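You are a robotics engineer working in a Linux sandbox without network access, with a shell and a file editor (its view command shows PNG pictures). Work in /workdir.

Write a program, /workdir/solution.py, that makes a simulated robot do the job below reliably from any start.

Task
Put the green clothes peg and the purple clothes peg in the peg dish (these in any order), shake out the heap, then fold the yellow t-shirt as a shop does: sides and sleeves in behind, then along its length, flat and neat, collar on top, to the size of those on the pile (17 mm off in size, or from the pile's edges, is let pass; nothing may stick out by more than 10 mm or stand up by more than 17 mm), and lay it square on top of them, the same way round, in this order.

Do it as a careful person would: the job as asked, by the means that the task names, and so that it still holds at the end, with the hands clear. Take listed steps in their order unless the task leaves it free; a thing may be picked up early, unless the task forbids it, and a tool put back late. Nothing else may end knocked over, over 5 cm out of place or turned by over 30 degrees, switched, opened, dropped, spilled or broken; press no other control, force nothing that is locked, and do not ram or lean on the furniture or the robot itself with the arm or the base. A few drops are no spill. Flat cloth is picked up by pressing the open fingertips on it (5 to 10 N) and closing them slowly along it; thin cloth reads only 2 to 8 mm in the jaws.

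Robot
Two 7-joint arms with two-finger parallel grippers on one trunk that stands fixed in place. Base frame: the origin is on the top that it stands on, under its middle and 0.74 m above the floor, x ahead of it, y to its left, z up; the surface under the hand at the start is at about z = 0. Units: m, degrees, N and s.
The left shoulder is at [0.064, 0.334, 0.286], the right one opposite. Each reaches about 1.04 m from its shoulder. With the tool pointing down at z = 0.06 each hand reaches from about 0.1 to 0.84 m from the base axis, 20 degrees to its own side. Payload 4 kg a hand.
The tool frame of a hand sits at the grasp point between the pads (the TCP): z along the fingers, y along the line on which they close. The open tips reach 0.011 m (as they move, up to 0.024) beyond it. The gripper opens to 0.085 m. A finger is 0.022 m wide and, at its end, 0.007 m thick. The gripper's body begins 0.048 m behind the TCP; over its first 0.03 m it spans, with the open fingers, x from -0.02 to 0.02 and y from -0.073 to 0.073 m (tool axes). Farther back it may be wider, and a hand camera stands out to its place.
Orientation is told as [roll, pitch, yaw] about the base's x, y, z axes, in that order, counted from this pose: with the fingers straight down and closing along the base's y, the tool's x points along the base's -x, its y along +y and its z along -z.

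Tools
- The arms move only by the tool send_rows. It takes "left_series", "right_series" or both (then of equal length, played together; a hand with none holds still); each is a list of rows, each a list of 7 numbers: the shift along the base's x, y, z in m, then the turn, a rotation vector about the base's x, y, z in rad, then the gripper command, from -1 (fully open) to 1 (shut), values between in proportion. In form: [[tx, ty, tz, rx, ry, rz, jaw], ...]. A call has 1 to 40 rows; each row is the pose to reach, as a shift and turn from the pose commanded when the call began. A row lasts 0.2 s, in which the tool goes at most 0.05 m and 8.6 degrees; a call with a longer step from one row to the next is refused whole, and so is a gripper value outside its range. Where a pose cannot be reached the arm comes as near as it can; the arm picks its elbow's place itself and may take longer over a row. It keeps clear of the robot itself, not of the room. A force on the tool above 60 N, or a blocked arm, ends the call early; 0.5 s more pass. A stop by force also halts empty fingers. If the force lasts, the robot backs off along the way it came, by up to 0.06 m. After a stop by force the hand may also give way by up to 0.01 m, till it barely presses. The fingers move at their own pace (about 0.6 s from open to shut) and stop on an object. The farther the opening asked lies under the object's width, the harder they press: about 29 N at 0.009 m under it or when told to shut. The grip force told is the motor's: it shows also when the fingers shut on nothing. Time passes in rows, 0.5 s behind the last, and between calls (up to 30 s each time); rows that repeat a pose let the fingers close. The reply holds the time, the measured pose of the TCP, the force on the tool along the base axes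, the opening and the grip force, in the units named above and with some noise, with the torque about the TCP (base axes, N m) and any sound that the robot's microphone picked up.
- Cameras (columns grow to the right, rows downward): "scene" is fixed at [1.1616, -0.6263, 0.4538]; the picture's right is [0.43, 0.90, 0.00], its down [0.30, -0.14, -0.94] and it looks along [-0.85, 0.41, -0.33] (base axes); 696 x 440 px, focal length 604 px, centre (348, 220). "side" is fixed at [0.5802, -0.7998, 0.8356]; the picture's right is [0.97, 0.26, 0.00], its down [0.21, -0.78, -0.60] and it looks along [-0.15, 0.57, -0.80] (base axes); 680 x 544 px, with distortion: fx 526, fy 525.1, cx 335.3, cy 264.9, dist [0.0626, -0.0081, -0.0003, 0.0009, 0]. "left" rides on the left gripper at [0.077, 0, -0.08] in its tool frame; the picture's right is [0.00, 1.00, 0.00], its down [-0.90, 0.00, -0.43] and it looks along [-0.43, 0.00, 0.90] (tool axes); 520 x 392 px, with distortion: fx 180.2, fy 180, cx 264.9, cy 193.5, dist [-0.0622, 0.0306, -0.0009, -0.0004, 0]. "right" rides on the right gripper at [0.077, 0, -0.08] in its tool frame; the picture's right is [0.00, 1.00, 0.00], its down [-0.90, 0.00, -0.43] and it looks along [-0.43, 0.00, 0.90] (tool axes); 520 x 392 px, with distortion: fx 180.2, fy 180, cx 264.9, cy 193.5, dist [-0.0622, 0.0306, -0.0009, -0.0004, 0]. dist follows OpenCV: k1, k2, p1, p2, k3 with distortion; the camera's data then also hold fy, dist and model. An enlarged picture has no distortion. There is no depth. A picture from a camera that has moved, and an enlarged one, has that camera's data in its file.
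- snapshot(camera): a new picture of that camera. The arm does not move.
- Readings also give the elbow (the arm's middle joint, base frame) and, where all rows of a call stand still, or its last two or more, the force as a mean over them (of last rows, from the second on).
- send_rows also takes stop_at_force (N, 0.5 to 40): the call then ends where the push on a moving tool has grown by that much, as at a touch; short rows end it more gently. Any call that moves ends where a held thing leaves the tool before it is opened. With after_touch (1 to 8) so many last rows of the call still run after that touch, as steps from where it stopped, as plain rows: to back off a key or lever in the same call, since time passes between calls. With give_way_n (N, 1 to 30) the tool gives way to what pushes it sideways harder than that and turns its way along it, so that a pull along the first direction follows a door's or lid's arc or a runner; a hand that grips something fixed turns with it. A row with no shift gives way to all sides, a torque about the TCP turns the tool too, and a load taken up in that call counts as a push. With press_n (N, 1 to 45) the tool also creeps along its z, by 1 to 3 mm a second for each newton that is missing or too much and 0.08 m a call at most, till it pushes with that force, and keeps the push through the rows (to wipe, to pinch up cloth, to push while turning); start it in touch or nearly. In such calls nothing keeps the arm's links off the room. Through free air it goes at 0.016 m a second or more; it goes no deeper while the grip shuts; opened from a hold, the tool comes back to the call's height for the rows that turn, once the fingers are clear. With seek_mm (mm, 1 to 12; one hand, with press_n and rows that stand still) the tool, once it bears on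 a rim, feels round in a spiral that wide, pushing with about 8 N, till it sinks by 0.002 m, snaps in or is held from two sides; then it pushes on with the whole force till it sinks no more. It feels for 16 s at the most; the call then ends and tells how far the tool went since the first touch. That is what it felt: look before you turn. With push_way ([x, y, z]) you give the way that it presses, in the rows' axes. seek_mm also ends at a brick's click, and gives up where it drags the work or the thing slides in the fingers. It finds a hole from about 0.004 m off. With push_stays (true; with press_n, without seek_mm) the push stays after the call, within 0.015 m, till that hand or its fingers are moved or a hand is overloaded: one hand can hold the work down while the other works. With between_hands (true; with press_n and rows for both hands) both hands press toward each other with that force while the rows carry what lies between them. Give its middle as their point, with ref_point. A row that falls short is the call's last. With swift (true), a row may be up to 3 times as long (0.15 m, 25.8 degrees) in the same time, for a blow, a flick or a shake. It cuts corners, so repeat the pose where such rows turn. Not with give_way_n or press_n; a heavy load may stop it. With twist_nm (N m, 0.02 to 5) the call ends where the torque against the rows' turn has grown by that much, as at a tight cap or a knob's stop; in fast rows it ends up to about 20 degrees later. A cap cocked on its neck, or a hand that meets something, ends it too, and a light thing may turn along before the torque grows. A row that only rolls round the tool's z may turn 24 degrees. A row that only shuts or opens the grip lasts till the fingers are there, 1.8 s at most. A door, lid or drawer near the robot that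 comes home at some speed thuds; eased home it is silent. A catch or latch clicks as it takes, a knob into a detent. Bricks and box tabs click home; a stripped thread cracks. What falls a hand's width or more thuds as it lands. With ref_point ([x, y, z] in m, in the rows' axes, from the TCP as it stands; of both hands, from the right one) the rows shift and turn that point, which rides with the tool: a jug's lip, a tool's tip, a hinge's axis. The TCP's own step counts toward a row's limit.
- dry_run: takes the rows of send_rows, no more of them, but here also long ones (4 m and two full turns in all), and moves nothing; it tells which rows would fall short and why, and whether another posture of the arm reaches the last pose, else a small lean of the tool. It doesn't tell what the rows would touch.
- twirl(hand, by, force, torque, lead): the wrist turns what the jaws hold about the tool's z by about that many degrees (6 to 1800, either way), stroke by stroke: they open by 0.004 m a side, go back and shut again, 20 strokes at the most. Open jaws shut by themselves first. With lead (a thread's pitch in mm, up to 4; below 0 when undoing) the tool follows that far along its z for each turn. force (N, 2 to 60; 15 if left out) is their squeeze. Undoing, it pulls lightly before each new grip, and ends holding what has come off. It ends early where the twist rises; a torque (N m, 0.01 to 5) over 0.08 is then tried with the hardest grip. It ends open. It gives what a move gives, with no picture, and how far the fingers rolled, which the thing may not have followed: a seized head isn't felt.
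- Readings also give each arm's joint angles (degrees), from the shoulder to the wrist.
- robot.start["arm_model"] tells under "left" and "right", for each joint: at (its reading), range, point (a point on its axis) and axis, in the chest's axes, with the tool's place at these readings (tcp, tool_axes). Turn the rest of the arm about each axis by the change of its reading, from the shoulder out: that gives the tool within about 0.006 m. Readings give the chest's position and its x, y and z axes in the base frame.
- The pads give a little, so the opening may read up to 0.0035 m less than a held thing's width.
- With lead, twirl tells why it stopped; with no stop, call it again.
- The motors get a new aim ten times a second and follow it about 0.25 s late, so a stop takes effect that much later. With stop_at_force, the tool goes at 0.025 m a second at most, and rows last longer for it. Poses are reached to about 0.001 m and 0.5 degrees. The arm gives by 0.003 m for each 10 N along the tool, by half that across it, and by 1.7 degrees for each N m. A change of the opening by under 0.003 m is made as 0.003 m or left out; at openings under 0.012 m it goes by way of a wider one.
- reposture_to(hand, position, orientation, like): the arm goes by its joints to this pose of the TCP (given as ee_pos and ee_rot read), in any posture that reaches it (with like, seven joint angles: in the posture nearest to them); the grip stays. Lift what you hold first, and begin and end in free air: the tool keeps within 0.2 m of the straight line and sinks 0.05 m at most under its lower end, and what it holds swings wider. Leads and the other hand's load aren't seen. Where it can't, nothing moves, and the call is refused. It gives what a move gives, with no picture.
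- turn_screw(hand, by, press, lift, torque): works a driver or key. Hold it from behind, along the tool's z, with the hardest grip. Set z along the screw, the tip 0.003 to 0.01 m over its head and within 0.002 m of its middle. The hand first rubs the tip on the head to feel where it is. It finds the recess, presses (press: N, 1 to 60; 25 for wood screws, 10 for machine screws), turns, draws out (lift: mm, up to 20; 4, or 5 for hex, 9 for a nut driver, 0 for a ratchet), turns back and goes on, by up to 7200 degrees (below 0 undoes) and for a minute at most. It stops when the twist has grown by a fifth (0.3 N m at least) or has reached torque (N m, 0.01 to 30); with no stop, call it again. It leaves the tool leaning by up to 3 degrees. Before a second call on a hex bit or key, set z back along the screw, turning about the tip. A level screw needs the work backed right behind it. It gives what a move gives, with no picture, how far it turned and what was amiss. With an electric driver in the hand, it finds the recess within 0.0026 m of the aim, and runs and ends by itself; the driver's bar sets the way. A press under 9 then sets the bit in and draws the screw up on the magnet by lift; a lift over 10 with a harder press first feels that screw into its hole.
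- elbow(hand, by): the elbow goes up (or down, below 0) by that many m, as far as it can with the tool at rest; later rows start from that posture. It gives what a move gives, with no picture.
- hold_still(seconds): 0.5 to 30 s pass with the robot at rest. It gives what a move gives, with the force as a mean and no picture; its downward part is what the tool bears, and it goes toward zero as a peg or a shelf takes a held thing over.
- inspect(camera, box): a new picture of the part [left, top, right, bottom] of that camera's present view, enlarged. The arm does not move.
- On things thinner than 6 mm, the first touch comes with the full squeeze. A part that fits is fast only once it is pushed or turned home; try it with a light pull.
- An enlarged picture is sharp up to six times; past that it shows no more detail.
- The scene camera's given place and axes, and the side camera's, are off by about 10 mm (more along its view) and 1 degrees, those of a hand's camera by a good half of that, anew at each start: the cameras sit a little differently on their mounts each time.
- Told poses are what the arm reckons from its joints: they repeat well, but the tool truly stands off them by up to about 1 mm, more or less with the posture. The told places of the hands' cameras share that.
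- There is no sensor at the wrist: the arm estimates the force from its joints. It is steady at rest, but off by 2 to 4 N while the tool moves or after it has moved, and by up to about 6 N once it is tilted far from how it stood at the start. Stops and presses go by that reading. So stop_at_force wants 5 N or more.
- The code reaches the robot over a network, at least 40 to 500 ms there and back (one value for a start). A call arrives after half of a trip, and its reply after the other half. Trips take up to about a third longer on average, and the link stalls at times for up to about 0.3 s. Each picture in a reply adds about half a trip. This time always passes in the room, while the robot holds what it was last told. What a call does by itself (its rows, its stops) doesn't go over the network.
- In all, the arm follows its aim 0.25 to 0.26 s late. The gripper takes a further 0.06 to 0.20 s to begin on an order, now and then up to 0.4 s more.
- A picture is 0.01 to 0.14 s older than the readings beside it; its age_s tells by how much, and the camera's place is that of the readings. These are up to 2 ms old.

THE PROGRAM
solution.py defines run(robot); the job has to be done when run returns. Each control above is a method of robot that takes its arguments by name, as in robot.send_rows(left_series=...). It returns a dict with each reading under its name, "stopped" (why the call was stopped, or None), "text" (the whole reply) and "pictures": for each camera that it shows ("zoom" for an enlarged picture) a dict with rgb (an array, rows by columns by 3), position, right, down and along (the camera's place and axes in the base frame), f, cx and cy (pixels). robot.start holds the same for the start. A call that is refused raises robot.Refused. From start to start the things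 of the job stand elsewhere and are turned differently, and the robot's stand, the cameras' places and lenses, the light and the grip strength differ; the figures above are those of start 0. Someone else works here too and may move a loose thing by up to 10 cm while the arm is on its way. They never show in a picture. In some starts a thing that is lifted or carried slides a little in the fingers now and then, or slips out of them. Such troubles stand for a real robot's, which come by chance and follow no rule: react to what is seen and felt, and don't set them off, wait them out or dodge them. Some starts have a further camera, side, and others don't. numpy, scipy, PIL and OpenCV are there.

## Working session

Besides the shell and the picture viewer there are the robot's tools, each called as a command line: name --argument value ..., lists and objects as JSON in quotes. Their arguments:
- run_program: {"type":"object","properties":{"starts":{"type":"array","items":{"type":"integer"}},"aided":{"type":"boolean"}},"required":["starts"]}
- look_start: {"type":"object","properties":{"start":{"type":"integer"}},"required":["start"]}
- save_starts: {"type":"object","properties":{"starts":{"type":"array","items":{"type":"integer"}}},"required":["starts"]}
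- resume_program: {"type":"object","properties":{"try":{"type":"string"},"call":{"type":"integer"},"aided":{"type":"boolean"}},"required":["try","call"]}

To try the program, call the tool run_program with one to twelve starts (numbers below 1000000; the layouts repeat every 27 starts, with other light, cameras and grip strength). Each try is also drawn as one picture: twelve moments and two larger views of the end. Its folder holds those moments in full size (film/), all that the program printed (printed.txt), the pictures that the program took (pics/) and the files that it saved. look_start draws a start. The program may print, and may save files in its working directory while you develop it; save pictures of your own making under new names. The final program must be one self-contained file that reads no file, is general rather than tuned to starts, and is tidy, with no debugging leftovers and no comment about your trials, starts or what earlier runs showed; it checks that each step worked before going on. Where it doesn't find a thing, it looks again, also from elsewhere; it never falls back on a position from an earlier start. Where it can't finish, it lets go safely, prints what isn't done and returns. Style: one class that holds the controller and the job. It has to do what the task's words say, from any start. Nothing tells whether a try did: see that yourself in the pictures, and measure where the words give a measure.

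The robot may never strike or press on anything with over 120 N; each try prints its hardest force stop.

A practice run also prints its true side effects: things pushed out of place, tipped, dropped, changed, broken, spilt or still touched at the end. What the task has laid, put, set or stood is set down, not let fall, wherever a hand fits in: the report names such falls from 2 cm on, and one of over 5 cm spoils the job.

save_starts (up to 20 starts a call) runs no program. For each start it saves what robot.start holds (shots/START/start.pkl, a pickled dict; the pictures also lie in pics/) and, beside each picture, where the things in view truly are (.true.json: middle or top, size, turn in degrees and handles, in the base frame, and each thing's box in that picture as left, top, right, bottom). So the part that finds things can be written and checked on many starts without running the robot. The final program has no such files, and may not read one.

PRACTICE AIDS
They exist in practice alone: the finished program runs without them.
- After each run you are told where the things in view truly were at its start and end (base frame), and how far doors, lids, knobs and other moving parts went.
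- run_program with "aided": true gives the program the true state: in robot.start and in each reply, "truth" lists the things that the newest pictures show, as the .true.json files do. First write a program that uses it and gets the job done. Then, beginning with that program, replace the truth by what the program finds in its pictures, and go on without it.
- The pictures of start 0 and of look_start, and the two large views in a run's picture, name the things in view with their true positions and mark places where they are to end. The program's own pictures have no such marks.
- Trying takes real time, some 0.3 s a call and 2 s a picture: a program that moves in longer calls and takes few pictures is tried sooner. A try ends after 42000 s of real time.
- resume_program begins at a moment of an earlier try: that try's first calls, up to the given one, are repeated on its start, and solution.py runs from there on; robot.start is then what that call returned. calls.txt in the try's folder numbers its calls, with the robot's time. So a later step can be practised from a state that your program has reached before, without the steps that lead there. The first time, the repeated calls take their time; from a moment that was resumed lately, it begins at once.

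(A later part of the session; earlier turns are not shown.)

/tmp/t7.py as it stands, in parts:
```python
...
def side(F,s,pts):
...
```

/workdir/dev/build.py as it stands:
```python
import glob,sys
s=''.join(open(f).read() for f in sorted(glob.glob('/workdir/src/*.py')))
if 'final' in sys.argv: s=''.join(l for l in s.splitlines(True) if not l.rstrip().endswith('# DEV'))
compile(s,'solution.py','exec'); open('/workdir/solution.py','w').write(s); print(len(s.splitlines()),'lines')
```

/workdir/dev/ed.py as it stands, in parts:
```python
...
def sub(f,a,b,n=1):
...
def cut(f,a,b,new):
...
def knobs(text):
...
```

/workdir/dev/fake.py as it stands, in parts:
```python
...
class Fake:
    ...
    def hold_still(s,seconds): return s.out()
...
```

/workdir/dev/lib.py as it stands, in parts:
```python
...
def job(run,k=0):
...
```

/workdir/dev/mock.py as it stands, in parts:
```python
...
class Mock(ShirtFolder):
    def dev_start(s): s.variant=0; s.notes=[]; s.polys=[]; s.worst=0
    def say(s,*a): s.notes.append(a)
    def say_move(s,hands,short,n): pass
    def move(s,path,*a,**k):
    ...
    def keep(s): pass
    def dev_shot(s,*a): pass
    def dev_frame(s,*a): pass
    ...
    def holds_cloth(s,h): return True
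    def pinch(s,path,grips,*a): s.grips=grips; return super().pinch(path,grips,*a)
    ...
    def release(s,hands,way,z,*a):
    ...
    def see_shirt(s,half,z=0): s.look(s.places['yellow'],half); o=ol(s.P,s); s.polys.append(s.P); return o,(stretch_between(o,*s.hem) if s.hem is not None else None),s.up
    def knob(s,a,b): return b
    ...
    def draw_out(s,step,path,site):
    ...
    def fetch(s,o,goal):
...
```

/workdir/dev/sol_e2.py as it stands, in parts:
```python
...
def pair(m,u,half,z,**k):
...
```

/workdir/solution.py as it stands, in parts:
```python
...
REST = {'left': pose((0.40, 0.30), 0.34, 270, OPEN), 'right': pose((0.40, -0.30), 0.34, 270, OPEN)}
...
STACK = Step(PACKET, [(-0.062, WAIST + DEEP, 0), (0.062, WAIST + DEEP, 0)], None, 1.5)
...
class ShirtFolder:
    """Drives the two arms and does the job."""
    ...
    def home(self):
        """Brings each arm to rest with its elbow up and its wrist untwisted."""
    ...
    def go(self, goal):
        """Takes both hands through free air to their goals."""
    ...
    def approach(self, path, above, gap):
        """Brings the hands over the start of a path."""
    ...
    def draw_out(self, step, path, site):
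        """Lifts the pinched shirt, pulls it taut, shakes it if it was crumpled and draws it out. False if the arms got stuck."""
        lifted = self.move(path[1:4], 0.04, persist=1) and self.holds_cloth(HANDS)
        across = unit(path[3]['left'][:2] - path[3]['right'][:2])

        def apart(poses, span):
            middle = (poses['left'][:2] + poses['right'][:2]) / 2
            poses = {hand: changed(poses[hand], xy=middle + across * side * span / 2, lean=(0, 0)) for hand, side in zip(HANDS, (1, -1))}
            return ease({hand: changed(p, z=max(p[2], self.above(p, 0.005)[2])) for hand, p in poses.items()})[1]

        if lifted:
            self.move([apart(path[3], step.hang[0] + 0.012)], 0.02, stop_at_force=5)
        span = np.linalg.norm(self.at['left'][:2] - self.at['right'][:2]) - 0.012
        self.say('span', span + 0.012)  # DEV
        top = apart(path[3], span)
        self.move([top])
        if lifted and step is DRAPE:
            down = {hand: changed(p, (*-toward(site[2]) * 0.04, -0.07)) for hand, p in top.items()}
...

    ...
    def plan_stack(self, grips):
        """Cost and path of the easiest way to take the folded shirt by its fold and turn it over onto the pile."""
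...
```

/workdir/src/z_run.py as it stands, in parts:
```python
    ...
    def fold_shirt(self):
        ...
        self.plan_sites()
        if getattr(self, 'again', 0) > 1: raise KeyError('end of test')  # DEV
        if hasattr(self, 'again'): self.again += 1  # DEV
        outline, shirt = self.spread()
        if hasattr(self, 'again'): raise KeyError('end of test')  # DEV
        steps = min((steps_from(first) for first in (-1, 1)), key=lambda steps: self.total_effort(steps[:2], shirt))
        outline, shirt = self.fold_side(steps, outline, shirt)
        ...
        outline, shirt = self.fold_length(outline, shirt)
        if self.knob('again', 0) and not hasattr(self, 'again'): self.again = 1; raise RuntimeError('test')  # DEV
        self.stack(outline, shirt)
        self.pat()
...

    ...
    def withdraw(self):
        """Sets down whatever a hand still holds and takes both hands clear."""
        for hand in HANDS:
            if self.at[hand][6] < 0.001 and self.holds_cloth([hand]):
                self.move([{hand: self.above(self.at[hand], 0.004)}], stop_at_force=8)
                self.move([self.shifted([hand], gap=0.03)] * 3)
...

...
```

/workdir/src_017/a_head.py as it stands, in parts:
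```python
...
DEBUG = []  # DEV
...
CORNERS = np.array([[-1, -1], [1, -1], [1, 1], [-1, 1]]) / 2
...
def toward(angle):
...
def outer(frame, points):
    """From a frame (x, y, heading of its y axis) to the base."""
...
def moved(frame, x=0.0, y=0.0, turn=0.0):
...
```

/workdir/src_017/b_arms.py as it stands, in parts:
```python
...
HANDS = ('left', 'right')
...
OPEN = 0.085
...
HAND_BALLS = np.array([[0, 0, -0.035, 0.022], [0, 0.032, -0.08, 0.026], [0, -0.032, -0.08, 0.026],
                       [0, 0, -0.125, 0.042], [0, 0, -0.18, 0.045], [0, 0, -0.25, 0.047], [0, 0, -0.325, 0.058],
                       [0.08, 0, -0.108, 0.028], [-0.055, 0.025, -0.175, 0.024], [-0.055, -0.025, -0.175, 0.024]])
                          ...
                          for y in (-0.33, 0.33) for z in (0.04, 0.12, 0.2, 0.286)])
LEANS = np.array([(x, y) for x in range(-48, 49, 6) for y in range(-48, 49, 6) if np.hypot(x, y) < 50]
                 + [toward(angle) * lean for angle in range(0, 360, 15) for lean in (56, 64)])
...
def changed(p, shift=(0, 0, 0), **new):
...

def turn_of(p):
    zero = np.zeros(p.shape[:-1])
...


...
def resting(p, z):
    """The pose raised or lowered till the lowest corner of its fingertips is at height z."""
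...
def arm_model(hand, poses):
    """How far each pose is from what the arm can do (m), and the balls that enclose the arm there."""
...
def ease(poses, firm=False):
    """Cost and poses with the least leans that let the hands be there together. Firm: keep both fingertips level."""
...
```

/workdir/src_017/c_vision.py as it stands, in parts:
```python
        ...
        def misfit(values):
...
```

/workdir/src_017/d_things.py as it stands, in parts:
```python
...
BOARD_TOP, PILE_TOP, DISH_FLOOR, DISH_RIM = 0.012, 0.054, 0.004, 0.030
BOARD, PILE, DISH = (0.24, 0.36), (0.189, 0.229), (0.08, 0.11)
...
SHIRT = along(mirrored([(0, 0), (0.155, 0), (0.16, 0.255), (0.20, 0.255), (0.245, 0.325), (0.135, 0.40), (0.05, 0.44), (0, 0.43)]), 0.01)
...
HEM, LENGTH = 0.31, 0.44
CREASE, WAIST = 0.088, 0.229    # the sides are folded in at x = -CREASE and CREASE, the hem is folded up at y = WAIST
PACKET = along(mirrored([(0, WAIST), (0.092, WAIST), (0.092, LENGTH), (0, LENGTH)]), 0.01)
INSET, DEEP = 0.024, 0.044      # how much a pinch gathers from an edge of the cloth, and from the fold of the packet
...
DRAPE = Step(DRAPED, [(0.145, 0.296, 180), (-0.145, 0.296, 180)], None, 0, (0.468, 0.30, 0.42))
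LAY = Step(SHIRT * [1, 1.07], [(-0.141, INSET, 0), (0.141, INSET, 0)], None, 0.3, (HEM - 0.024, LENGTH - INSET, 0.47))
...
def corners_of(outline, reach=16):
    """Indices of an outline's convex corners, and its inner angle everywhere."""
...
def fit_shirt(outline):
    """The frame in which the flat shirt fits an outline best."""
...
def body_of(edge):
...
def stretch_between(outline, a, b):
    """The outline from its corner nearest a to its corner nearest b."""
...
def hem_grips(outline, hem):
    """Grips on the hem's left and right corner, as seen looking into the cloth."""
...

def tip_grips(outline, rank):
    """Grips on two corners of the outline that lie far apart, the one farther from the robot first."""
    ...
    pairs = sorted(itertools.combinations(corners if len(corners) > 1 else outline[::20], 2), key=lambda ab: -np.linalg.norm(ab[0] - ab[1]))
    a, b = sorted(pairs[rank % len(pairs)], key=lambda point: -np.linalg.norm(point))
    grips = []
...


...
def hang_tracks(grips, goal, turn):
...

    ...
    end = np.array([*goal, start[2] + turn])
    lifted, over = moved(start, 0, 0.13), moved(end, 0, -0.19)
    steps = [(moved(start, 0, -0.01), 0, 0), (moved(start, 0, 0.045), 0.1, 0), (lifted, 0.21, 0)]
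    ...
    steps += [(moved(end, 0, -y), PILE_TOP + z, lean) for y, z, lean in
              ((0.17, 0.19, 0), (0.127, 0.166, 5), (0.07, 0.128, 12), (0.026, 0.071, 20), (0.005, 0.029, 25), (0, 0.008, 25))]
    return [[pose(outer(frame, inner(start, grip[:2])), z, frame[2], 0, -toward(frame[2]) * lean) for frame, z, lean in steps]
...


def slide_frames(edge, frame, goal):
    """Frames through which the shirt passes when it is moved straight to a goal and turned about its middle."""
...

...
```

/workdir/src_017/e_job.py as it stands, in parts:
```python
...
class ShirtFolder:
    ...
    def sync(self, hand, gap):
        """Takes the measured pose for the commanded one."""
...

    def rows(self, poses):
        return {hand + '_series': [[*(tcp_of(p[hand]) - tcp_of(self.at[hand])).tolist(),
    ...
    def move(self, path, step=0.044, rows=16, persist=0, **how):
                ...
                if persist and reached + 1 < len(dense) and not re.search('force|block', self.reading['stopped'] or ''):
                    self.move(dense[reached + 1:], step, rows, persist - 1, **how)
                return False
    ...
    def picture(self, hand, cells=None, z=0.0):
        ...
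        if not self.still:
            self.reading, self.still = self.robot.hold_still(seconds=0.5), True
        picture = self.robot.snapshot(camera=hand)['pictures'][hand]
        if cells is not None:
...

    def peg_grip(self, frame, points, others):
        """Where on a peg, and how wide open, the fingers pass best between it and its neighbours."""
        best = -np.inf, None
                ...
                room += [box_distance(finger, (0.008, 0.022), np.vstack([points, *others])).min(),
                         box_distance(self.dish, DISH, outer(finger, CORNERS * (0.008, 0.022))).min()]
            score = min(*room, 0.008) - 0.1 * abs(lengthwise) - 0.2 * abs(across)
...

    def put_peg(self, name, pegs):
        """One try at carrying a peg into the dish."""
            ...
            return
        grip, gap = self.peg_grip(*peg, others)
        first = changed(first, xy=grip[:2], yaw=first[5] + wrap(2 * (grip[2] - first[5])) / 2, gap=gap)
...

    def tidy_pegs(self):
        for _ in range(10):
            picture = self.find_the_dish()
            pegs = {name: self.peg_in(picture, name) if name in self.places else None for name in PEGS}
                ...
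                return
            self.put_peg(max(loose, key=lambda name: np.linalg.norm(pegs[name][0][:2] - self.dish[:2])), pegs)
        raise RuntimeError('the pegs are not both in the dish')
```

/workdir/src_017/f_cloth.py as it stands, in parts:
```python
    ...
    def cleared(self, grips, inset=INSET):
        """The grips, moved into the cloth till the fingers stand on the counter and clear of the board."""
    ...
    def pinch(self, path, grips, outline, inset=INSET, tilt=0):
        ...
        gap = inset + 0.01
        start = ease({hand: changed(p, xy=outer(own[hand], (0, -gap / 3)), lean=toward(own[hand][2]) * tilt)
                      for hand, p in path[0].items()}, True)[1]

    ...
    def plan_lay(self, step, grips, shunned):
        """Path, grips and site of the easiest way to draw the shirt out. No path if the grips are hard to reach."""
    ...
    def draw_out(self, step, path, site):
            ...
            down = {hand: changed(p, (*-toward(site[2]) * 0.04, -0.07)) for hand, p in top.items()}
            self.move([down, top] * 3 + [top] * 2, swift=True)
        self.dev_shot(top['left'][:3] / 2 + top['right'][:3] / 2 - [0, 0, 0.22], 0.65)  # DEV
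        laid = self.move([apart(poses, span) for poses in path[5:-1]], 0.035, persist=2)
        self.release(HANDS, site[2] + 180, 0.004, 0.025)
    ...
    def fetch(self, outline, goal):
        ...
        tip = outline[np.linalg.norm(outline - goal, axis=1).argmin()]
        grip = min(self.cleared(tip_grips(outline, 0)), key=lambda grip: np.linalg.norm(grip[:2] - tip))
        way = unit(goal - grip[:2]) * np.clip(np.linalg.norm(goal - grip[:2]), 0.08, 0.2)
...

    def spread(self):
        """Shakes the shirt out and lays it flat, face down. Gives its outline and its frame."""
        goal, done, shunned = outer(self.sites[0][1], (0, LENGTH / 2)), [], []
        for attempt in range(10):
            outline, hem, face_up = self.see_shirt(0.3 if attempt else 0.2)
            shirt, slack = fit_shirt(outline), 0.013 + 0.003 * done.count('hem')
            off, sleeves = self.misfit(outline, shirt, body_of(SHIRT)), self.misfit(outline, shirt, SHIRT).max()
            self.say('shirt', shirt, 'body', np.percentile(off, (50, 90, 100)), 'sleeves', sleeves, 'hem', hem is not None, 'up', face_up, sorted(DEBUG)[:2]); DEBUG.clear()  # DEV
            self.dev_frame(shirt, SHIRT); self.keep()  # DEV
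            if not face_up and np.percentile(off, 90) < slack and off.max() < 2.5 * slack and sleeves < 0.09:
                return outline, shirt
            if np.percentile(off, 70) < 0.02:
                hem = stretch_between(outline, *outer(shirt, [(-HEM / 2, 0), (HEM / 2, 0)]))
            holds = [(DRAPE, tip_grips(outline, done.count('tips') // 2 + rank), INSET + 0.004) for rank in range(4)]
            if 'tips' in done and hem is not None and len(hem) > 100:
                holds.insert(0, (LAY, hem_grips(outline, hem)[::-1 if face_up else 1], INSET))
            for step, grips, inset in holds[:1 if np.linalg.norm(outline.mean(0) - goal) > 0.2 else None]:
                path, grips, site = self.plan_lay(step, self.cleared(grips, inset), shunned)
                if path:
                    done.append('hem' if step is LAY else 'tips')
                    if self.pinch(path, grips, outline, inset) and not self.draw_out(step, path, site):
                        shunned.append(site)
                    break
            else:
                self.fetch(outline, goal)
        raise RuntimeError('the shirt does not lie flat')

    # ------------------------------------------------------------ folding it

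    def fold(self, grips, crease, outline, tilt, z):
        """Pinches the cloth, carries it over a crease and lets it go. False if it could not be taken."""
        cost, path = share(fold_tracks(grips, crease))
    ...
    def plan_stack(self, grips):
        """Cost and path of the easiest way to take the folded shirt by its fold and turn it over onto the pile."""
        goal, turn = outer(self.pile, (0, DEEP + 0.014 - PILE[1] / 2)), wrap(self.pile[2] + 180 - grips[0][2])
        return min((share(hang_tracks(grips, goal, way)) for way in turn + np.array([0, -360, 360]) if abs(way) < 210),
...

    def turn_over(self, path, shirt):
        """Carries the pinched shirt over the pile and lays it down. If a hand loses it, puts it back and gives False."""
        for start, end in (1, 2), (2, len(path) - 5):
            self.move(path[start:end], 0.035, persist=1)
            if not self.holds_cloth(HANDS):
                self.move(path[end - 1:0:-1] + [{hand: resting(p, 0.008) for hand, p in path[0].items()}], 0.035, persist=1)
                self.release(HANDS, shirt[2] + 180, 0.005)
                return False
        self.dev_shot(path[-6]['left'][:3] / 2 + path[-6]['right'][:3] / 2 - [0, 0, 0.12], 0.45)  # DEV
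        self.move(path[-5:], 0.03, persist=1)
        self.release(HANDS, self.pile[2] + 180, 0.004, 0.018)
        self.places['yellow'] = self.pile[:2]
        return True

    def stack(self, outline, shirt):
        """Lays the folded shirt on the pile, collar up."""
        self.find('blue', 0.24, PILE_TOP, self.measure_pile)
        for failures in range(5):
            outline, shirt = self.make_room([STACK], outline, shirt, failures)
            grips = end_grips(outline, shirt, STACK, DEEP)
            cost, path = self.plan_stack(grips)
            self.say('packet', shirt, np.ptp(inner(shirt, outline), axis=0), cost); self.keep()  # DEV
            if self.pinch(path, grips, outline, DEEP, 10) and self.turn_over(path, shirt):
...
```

View /workdir/view/cat.png

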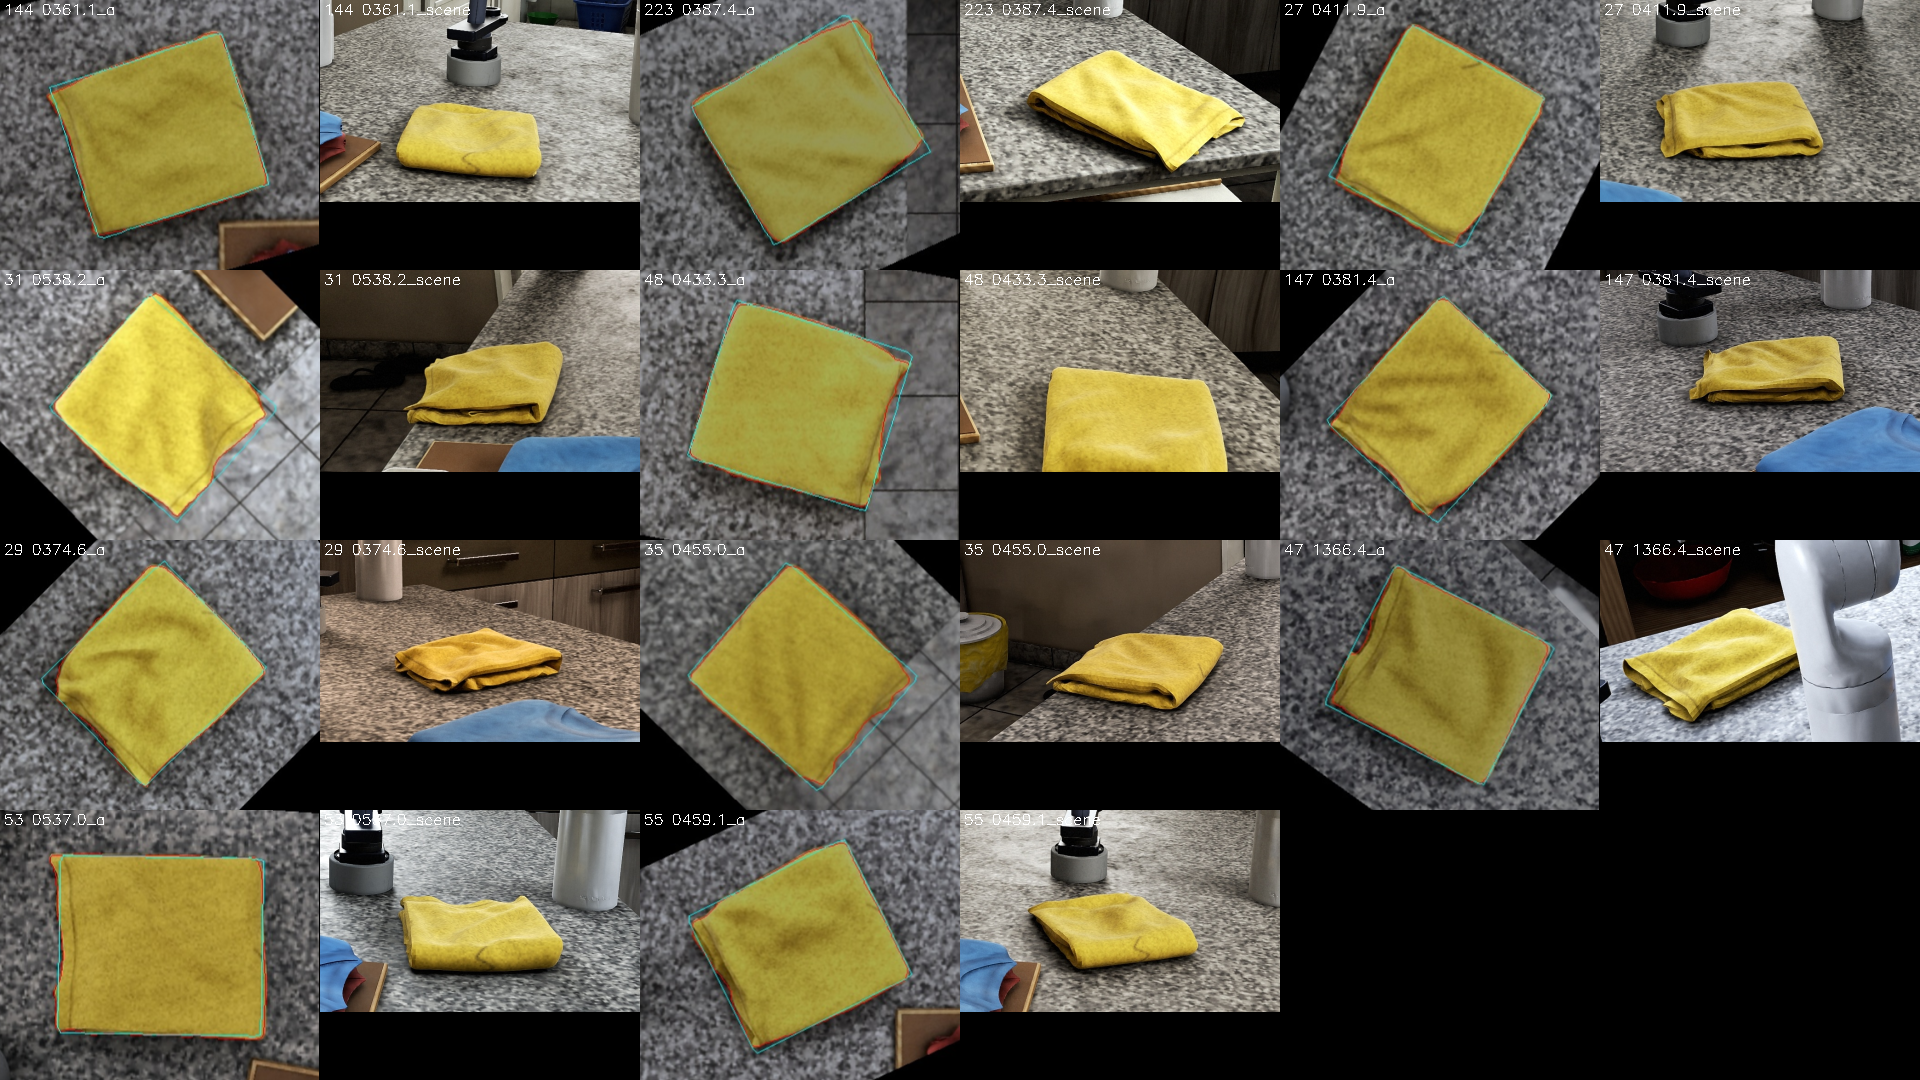

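```bash
cd /workdir/dev; cat ed.py; cat > e18.py <<'E'
from ed import *
knobs("")
sub(Z,"""        if getattr(self, 'again', 0) > 1: raise KeyError('end of test')  # DEV
        if hasattr(self, 'again'): self.again += 1  # DEV
""","")
sub(Z,"""        if hasattr(self, 'again'): raise KeyError('end of test')  # DEV
""","")
sub(Z,"""        if self.knob('again', 0) and not hasattr(self, 'again'): self.again = 1; raise RuntimeError('test')  # DEV
""","")
# --- stacking
sub(D,"CREASE, WAIST = 0.088, 0.229 ","CREASE, WAIST = 0.088, 0.226 ")
sub(D,"lifted, over = moved(start, 0, 0.13), moved(end, 0, -0.19)","lifted, over = moved(start, 0, 0.13), moved(end, 0, -0.175)")
sub(D,"((0.17, 0.19, 0), (0.127, 0.166, 5), (0.07, 0.128, 12), (0.026, 0.071, 20), (0.005, 0.029, 25), (0, 0.008, 25))]",
      "((0.163, 0.19, 0), (0.121, 0.166, 5), (0.066, 0.128, 12), (0.025, 0.071, 20), (0.005, 0.029, 25), (0, 0.008, 25))]")
sub(D,'''def slide_frames(''','''def steadied(path):
    """The path with each hand leaning sideways from the start much as it must at the end, so that it twists the cloth little.

    Cloth leaves the fingers the way they point, so the fingertips are also set back against their lean.
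    """
    def sideways(p):
        return p[3:5] @ toward(p[5])

    final = {hand: np.clip(sideways(p), -18, 18) for hand, p in path[-1].items()}
    first, *rest = [ease({hand: changed(p, lean=p[3:5] + toward(p[5]) * (final[hand] - sideways(p))) for hand, p in poses.items()},
                         poses is path[0])[1] for poses in path]
    for poses in rest:
        for hand, p in poses.items():
            p[:2] -= 0.0003 * p[3:5] - toward(p[5]) * (0.0001 * sideways(p) + 0.0002 * sideways(first[hand]))
    return [first] + rest


def slide_frames(''')
sub(F,"outer(self.pile, (0, DEEP + 0.014 - PILE[1] / 2))","outer(self.pile, (0, DEEP + 0.021 - PILE[1] / 2))")
sub(F,"""lean=toward(own[hand][2]) * tilt)
                      for hand, p in path[0].items()}, True)[1]""","""lean=toward(own[hand][2]) * tilt + toward(p[5]) * sideways(p))
                      for hand, p in path[0].items()}, True)[1]""")
sub(D,'''    def sideways(p):
        return p[3:5] @ toward(p[5])

''','')
sub(B,'''def turn_of(p):''','''def sideways(p):
    """The lean across the line on which the fingers close."""
    return p[3:5] @ toward(p[5])


def turn_of(p):''')
cut(F,"    def turn_over(","    def stack(",'''    def turn_over(self, path, shirt):
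        """Carries the pinched shirt over the pile and lays it down. If a hand loses it or gets stuck, puts it back and gives False."""
        for start, end in (1, 2), (2, len(path) - 6), (len(path) - 6, len(path)):
            laying = end == len(path)
            if laying:
                self.raise_elbows(HANDS)
                self.rest(1.0)
                self.dev_shot(path[-6]['left'][:3] / 2 + path[-6]['right'][:3] / 2 - [0, 0, 0.1], 0.45)  # DEV
            self.move(path[start:end], 0.03 if laying else 0.035, persist=2)
            stuck = max(np.linalg.norm(self.at[hand][:3] - p[:3]) for hand, p in path[end - 1].items()) > (0.035 if laying else 0.08)
            if stuck or not (laying or self.holds_cloth(HANDS)):
                reached = np.argmin([np.linalg.norm(poses['left'][:3] - self.at['left'][:3]) for poses in path])
                self.move(path[reached:0:-1] + [{hand: resting(p, 0.008) for hand, p in path[0].items()}], 0.035, persist=2)
                self.release(HANDS, shirt[2] + 180, 0.005)
                return False
        self.release(HANDS, self.pile[2] + 180, 0.004, 0.018)
        self.places['yellow'] = self.pile[:2]
        return True

''')
sub(F,"""            self.say('packet', shirt""","""            path = steadied(path)
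            path[-1] = {hand: resting(p, PILE_TOP + 0.004) for hand, p in path[-1].items()}
            self.say('packet', shirt""")
# --- elbows
sub(J,'''    def rows(self, poses):''','''    def raise_elbows(self, hands):
        """Swings up each elbow that has sunk to one side."""
        for hand in hands:
            sunk = arm_model(hand, self.at[hand][None])[1][0, ELBOW, 2] - self.reading[hand + '_elbow'][2]
            self.say('elbow', hand, sunk)  # DEV
            if sunk > 0.015:
                try:
                    self.reading = self.robot.elbow(hand=hand, by=float(sunk))
                    self.say_move([hand], False, 0)  # DEV
                except self.robot.Refused:
                    self.say('REFUSED elbow')  # DEV
                    continue

    def rest(self, seconds):
        self.reading, self.still = self.robot.hold_still(seconds=seconds), True

    def rows(self, poses):''')
sub(J,"""            self.reading, self.still = self.robot.hold_still(seconds=0.5), True
""","""            self.rest(0.5)
""")
sub(J,"""                    self.move(dense[reached + 1:], step""","""                    self.raise_elbows(hands)
                    self.move(dense[reached + 1:], step""")
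sub(B,"LEANS = np.array(","ELBOW = len(HAND_BALLS) + 3     # the elbow's place among the balls of an arm\nLEANS = np.array(")
# --- pegs
sub(J,'''    def peg_grip(self, frame, points, others):
        """Where on a peg, and how wide open, the fingers pass best between it and its neighbours."""''','''    def peg_grip(self, frame, points, others, margin):
        """Where on a peg, and how wide open, the fingers pass best between it, the other peg and the dish with a margin."""''')
sub(J,"outer(finger, CORNERS * (0.008, 0.022))).min()]","outer(finger, CORNERS * (0.008, 0.022))).min() - margin]")
sub(J,"def put_peg(self, name, pegs):","def put_peg(self, name, pegs, failures):")
sub(J,"self.peg_grip(*peg, others)","self.peg_grip(*peg, others, 0.002 * (1 + failures))")
sub(J,"""    def tidy_pegs(self):
        for _ in range(10):""","""    def tidy_pegs(self):
        tried = []
        for _ in range(10):""")
sub(J,"""            self.put_peg(max(loose, key=lambda name: np.linalg.norm(pegs[name][0][:2] - self.dish[:2])), pegs)
""","""            name = max(loose, key=lambda peg: np.linalg.norm(pegs[peg][0][:2] - self.dish[:2]))
            self.put_peg(name, pegs, tried.count(name))
            tried.append(name)
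""")
# --- spreading
cut(D,"def tip_grips(","    a, b = sorted(pairs",'''def tip_grips(outline, rank=0, held=()):
    """Grips on two corners of the outline that lie far apart and were not just held, the one farther from the robot first."""
    def merit(pair):
        return np.linalg.norm(pair[0] - pair[1]) - 0.15 * sum(any(np.linalg.norm(point - place) < 0.09 for place in held) for point in pair)

    corners = outline[corners_of(outline, 8)[0]]
    pairs = sorted(itertools.combinations(corners if len(corners) > 1 else outline[::20], 2), key=merit, reverse=True)
''')
sub(F,"tip_grips(outline, 0)","tip_grips(outline)")
cut(F,"    def spread(","    # ------------------------------------------------------------ folding it",'''    def spread(self):
        """Shakes the shirt out and lays it flat, face down. Gives its outline and its frame."""
        goal, done, shunned, held, misses = outer(self.sites[0][1], (0, LENGTH / 2)), [], [], [], 0
        for attempt in range(12):
            outline, hem, face_up = self.see_shirt(0.3 if attempt else 0.2)
            shirt, slack = fit_shirt(outline), min(0.013 + 0.003 * done.count('hem'), 0.022)
            off, sleeves = self.misfit(outline, shirt, body_of(SHIRT)), self.misfit(outline, shirt, SHIRT).max()
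            self.say('shirt', shirt, 'body', np.percentile(off, (50, 90, 100)), 'sleeves', sleeves, 'hem', hem is not None, 'up', face_up, sorted(DEBUG)[:2]); DEBUG.clear()  # DEV
            self.dev_frame(shirt, SHIRT); self.keep()  # DEV
            flat = np.percentile(off, 90) < slack and off.max() < 2.5 * slack
            if flat and not face_up and sleeves < 0.09:
                return outline, shirt
            if np.percentile(off, 70) < 0.02:
                hem = stretch_between(outline, *outer(shirt, [(-HEM / 2, 0), (HEM / 2, 0)]))
            holds = [(DRAPE, tip_grips(outline, misses // 2 + rank, held), INSET + 0.004) for rank in range(4)]
            if self.shaken and hem is not None and len(hem) > 100 and (flat or done[-2:] != ['hem', 'hem']):
                holds.insert(0, (LAY, hem_grips(outline, hem)[::-1 if face_up else 1], INSET))
            for step, grips, inset in holds[:1 if np.linalg.norm(outline.mean(0) - goal) > 0.2 else None]:
                path, grips, site = self.plan_lay(step, self.cleared(grips, inset), shunned)
                if path and self.pinch(path, grips, outline, inset):
                    shunned += [site] * (not self.draw_out(step, path, site))
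                    done.append('hem' if step is LAY else 'tips')
                    held, misses = [p[:2] for p in self.at.values()], -1
                if path:
                    misses += 1
                    break
            else:
                self.fetch(outline, goal)
        raise RuntimeError('the shirt does not lie flat')

''')
sub(F,"""            self.move([down, top] * 3 + [top] * 2, swift=True)
""","""            self.move([down, top] * 3 + [top] * 2, swift=True)
            self.shaken = True
""")
sub(J,"""        for hand in HANDS:
            self.sync(hand, OPEN)
        self.dev_start()""","""        self.shaken = False
        for hand in HANDS:
            self.sync(hand, OPEN)
        self.dev_start()""")
E
python3 e18.py && cd .. && python3 dev/build.py && cat dev/mock.py
```

```text
import re
D='/workdir/src/d_things.py'; F='/workdir/src/f_cloth.py'; B='/workdir/src/b_arms.py'; J='/workdir/src/e_job.py'; Z='/workdir/src/z_run.py'; Y='/workdir/src/y_dev.py'; V='/workdir/src/c_vision.py'
def sub(f,a,b,n=1):
    s=open(f).read(); assert a in s,(f,a); open(f,'w').write(s.replace(a,b) if n==0 else s.replace(a,b,n))
def cut(f,a,b,new):
    s=open(f).read(); i=s.index(a); j=s.index(b,i) if b else len(s); open(f,'w').write(s[:i]+new+s[j:])
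def knobs(text):
    s=open(Z).read(); open(Z,'w').write(re.sub(r'KNOBS = .*','KNOBS = dict('+text+')  # DEV',s))
1573 lines
"""whole cloth flow on a kinematic stand-in with ideal outlines"""
from layouts import *
from fake import Fake
import io
HEAP=np.array([(-.014,-.02),(0.01,-.022),(.03,.0),(.04,-.07),(.12,-.075),(.16,-.06),(.17,-.012),(.218,-.01),(.214,.03),(.20,.07),(.16,.06),(.12,.11),(.06,.09),(.01,.04),(-.012,.02),(-.014,-.02)])
def clipx(P,lo,hi): return np.c_[np.clip(P[:,0],lo,hi),P[:,1]]
def ol(P,j):
    cells=raster(P.mean(0),.45,.001); m=np.zeros(cells.shape[:2],'u1'); cv2.fillPoly(m,[np.int32((P-cells[0,0])*1000)],1); return outline_of(largest((m>0)&j.on_counter(cells,-.012)),cells)
class Mock(ShirtFolder):
    def dev_start(s): s.variant=0; s.notes=[]; s.polys=[]; s.worst=0
    def say(s,*a): s.notes.append(a)
    def say_move(s,hands,short,n): pass
    def move(s,path,*a,**k):
        full=[dict(s.at)]
        for p in path: full.append({**full[-1],**p})
        e=strain(full).max()
        if e>0.018:
            import inspect; D=between(full); A={h:arm_model(h,np.array([d[h] for d in D])) for h in HANDS}; o=overlap(A['left'][1],A['right'][1]); q=(A['left'][0]+A['right'][0]+o).argmax()
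            s.notes.append(('STRAIN',inspect.stack()[1].function,'%d/%d l%.0f r%.0f o%.0f'%(q,len(D),A['left'][0][q]*1e3,A['right'][0][q]*1e3,o[q]*1e3)))
            if os.environ.get('V'): print(s.notes[-1],D[q])
        return super().move(path,*a,**k)
    def keep(s): pass
    def dev_shot(s,*a): pass
    def dev_frame(s,*a): pass
    def dev_stereo(s,*a): pass
    def find(s,*a): pass
    def picture(s,*a): pass
    def holds_cloth(s,h): return True
    def pinch(s,path,grips,*a): s.grips=grips; return super().pinch(path,grips,*a)
    def lies_as_seen(s,*a): return True
    def release(s,hands,way,z,*a):
        super().release(hands,way,z,*a)
        if a==(0.018,): s.P=outer(s.pile,CORNERS*PILE)
    def see_shirt(s,half,z=0): s.look(s.places['yellow'],half); o=ol(s.P,s); s.polys.append(s.P); return o,(stretch_between(o,*s.hem) if s.hem is not None else None),s.up
    def knob(s,a,b): return b
    def check_pile(s): pass
    def draw_out(s,step,path,site):
        super().draw_out(step,path,site); shake=step is DRAPE
        if shake: s.P=outer(site,DRAPED); s.hem=outer(site,[(.17,.32),(-.17,.32)]); s.up=bool(np.linalg.norm(s.grips[0][:2])>np.linalg.norm(s.grips[1][:2]))
        else: s.F=moved(site,0,-INSET); s.P=outer(s.F,SHIRT); s.hem=None; s.up=False; s.n=[]
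        return True
    def slide(s,path):
        super().slide(path); _,_,a,b=[n for n in s.notes if n[0]=='slide'][-1]; s.P=outer(b,inner(a,s.P)); s.F=moved(b,*inner(a,s.F[:2]),s.F[2]-a[2])
    def fetch(s,o,goal):
        p=s.places['yellow']; super().fetch(o,goal); d=(s.places['yellow']-p)*2; k=np.linalg.norm(s.P-s.grips[0][:2],axis=1)<.05; s.P=s.P+d*k[:,None]
    def fold(s,grips,crease,*a):
        r=super().fold(grips,crease,*a); x,y=inner(s.F,crease)
        if r and y>.1: s.P=outer(s.F,PACKET)
        elif r: s.n.append(int(np.sign(x))); s.P=outer(s.F,folded_in(*s.n))
        return r
def work(n):
    j=layout(n); m=Mock(Fake(n%27)); m.variant=n//27%6
    for k in('counter','counter_size','board','pile','dish'): setattr(m,k,getattr(j,k))
    C,D=j.heap[2:]; m.P=outer(np.array([*D,heading(C-D)+90]),HEAP); m.hem=None; m.up=False; m.places={'yellow':(C+D)/2}; t=time.time()
    m.home()
    try: m.fold_shirt(); end='ok'
    except RuntimeError as e: end=str(e)
    out=[]
    for a in m.notes:
        if a[0]=='sites': out.append('S'+str([(float(c),int(s[2])) for c,s in a[1][:3]]))
        if a[0]=='lay': out.append('lay %.1f A%s'%(a[1],None if a[3] is None else int(a[3][2])))
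        if a[0] in('fold','fetch'): out.append('%s %.1f'%a[:2])
        if a[0]=='slide': out.append('SLIDE %.1f'%a[1]+(' none' if a[3] is None else ' %dmm %ddeg'%(np.linalg.norm(outer(a[3],(0,.27))-outer(a[2],(0,.27)))*1e3,a[3][2]-a[2][2])))
        if a[0]=='effort': out.append('e%.1f'%a[1])
        if a[0]=='packet': out.append('Z %.1f'%a[3])
        if a[0] in('STRAIN','REFUSED'): out.append('%s!%s'%a[1:3])
    print(n,int(j.counter[2]),end,'%.0fs'%(time.time()-t),'T%.0f'%m.robot.t,' | '.join(out),flush=True)
    cols=[(255,0,0),(255,160,0),(255,255,0),(0,255,0),(0,255,255),(255,0,255)]
    return cv2.resize(draw(j,[(p,cols[i%6]) for i,p in enumerate(m.polys[1:])],[],str(n)),None,fx=1,fy=1)
if __name__=='__main__':
    from multiprocessing import Pool
    ns=[int(a) for a in sys.argv[1:]] or range(27)
    show(Pool(2).map(work,ns,1),min(5,len(ns)),1.3)
```

```bash
cd /workdir/dev; cat > e18b.py <<'E'
from ed import *
sub(F,"        if lifted and step is DRAPE:","        if lifted and (step is DRAPE or not self.shaken):")
sub(F,"            if self.shaken and hem is not None and len(hem) > 100 and (flat or done[-2:] != ['hem', 'hem']):\n                holds.insert(0,",
"            worn = misses > 2 or (done[-2:] == ['hem', 'hem'] and not flat)\n            if (done or self.shaken) and hem is not None and len(hem) > 100 and not worn:\n                holds.insert(0,")
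E
python3 e18b.py; cd ..; python3 dev/build.py; cp solution.py /tmp/sol18.py
python3 - <<'E'
import sys; sys.path.insert(0,'/workdir/dev')
from lib import *
d={}
for n,sh in (47,[0.5767,-0.087,168.8232]),(29,[0.5864,0.0571,223.9984]),(53,[0.5487,0.1362,179.003]):
    j=job(f'017_start{n}',0); d[n]=(j.pile.tolist(),j.board.tolist(),sh)
open('/workdir/solution.py','a').write(f'''

def run(robot):
    j = ShirtFolder(robot); j.pile, j.board, shirt = map(np.array, {d}[j.number])
    j.home()
    grips = [moved(shirt, *g) for g in STACK.grips]
    cost, path = j.plan_stack(grips); path = steadied(path)
    path[-1] = {{hand: resting(p, PILE_TOP + 0.006) for hand, p in path[-1].items()}}
    j.holds_cloth = lambda hands: True
    j.dev_shot = lambda *a: None
    j.approach(path, 0.08, 0.0)
    print(j.turn_over(path, shirt), j.reading['text'])
    j.go(REST)
    print(robot.elbow(hand='left', by=-0.05)['text'])
    print(robot.elbow(hand='left', by=0.3)['text'])
''')
E
tail -16 solution.py | cut -c1-200
```

```text
1574 lines
    ShirtFolder(robot).run()


def run(robot):
    j = ShirtFolder(robot); j.pile, j.board, shirt = map(np.array, {47: ([0.2738896897661127, -0.5269291634189227, 55.63645251579614], [0.24458108924127342, -0.5662484453970488, 54.23645251579614], [0
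    j.home()
    grips = [moved(shirt, *g) for g in STACK.grips]
    cost, path = j.plan_stack(grips); path = steadied(path)
    path[-1] = {hand: resting(p, PILE_TOP + 0.006) for hand, p in path[-1].items()}
    j.holds_cloth = lambda hands: True
    j.dev_shot = lambda *a: None
    j.approach(path, 0.08, 0.0)
    print(j.turn_over(path, shirt), j.reading['text'])
    j.go(REST)
    print(robot.elbow(hand='left', by=-0.05)['text'])
    print(robot.elbow(hand='left', by=0.3)['text'])
```

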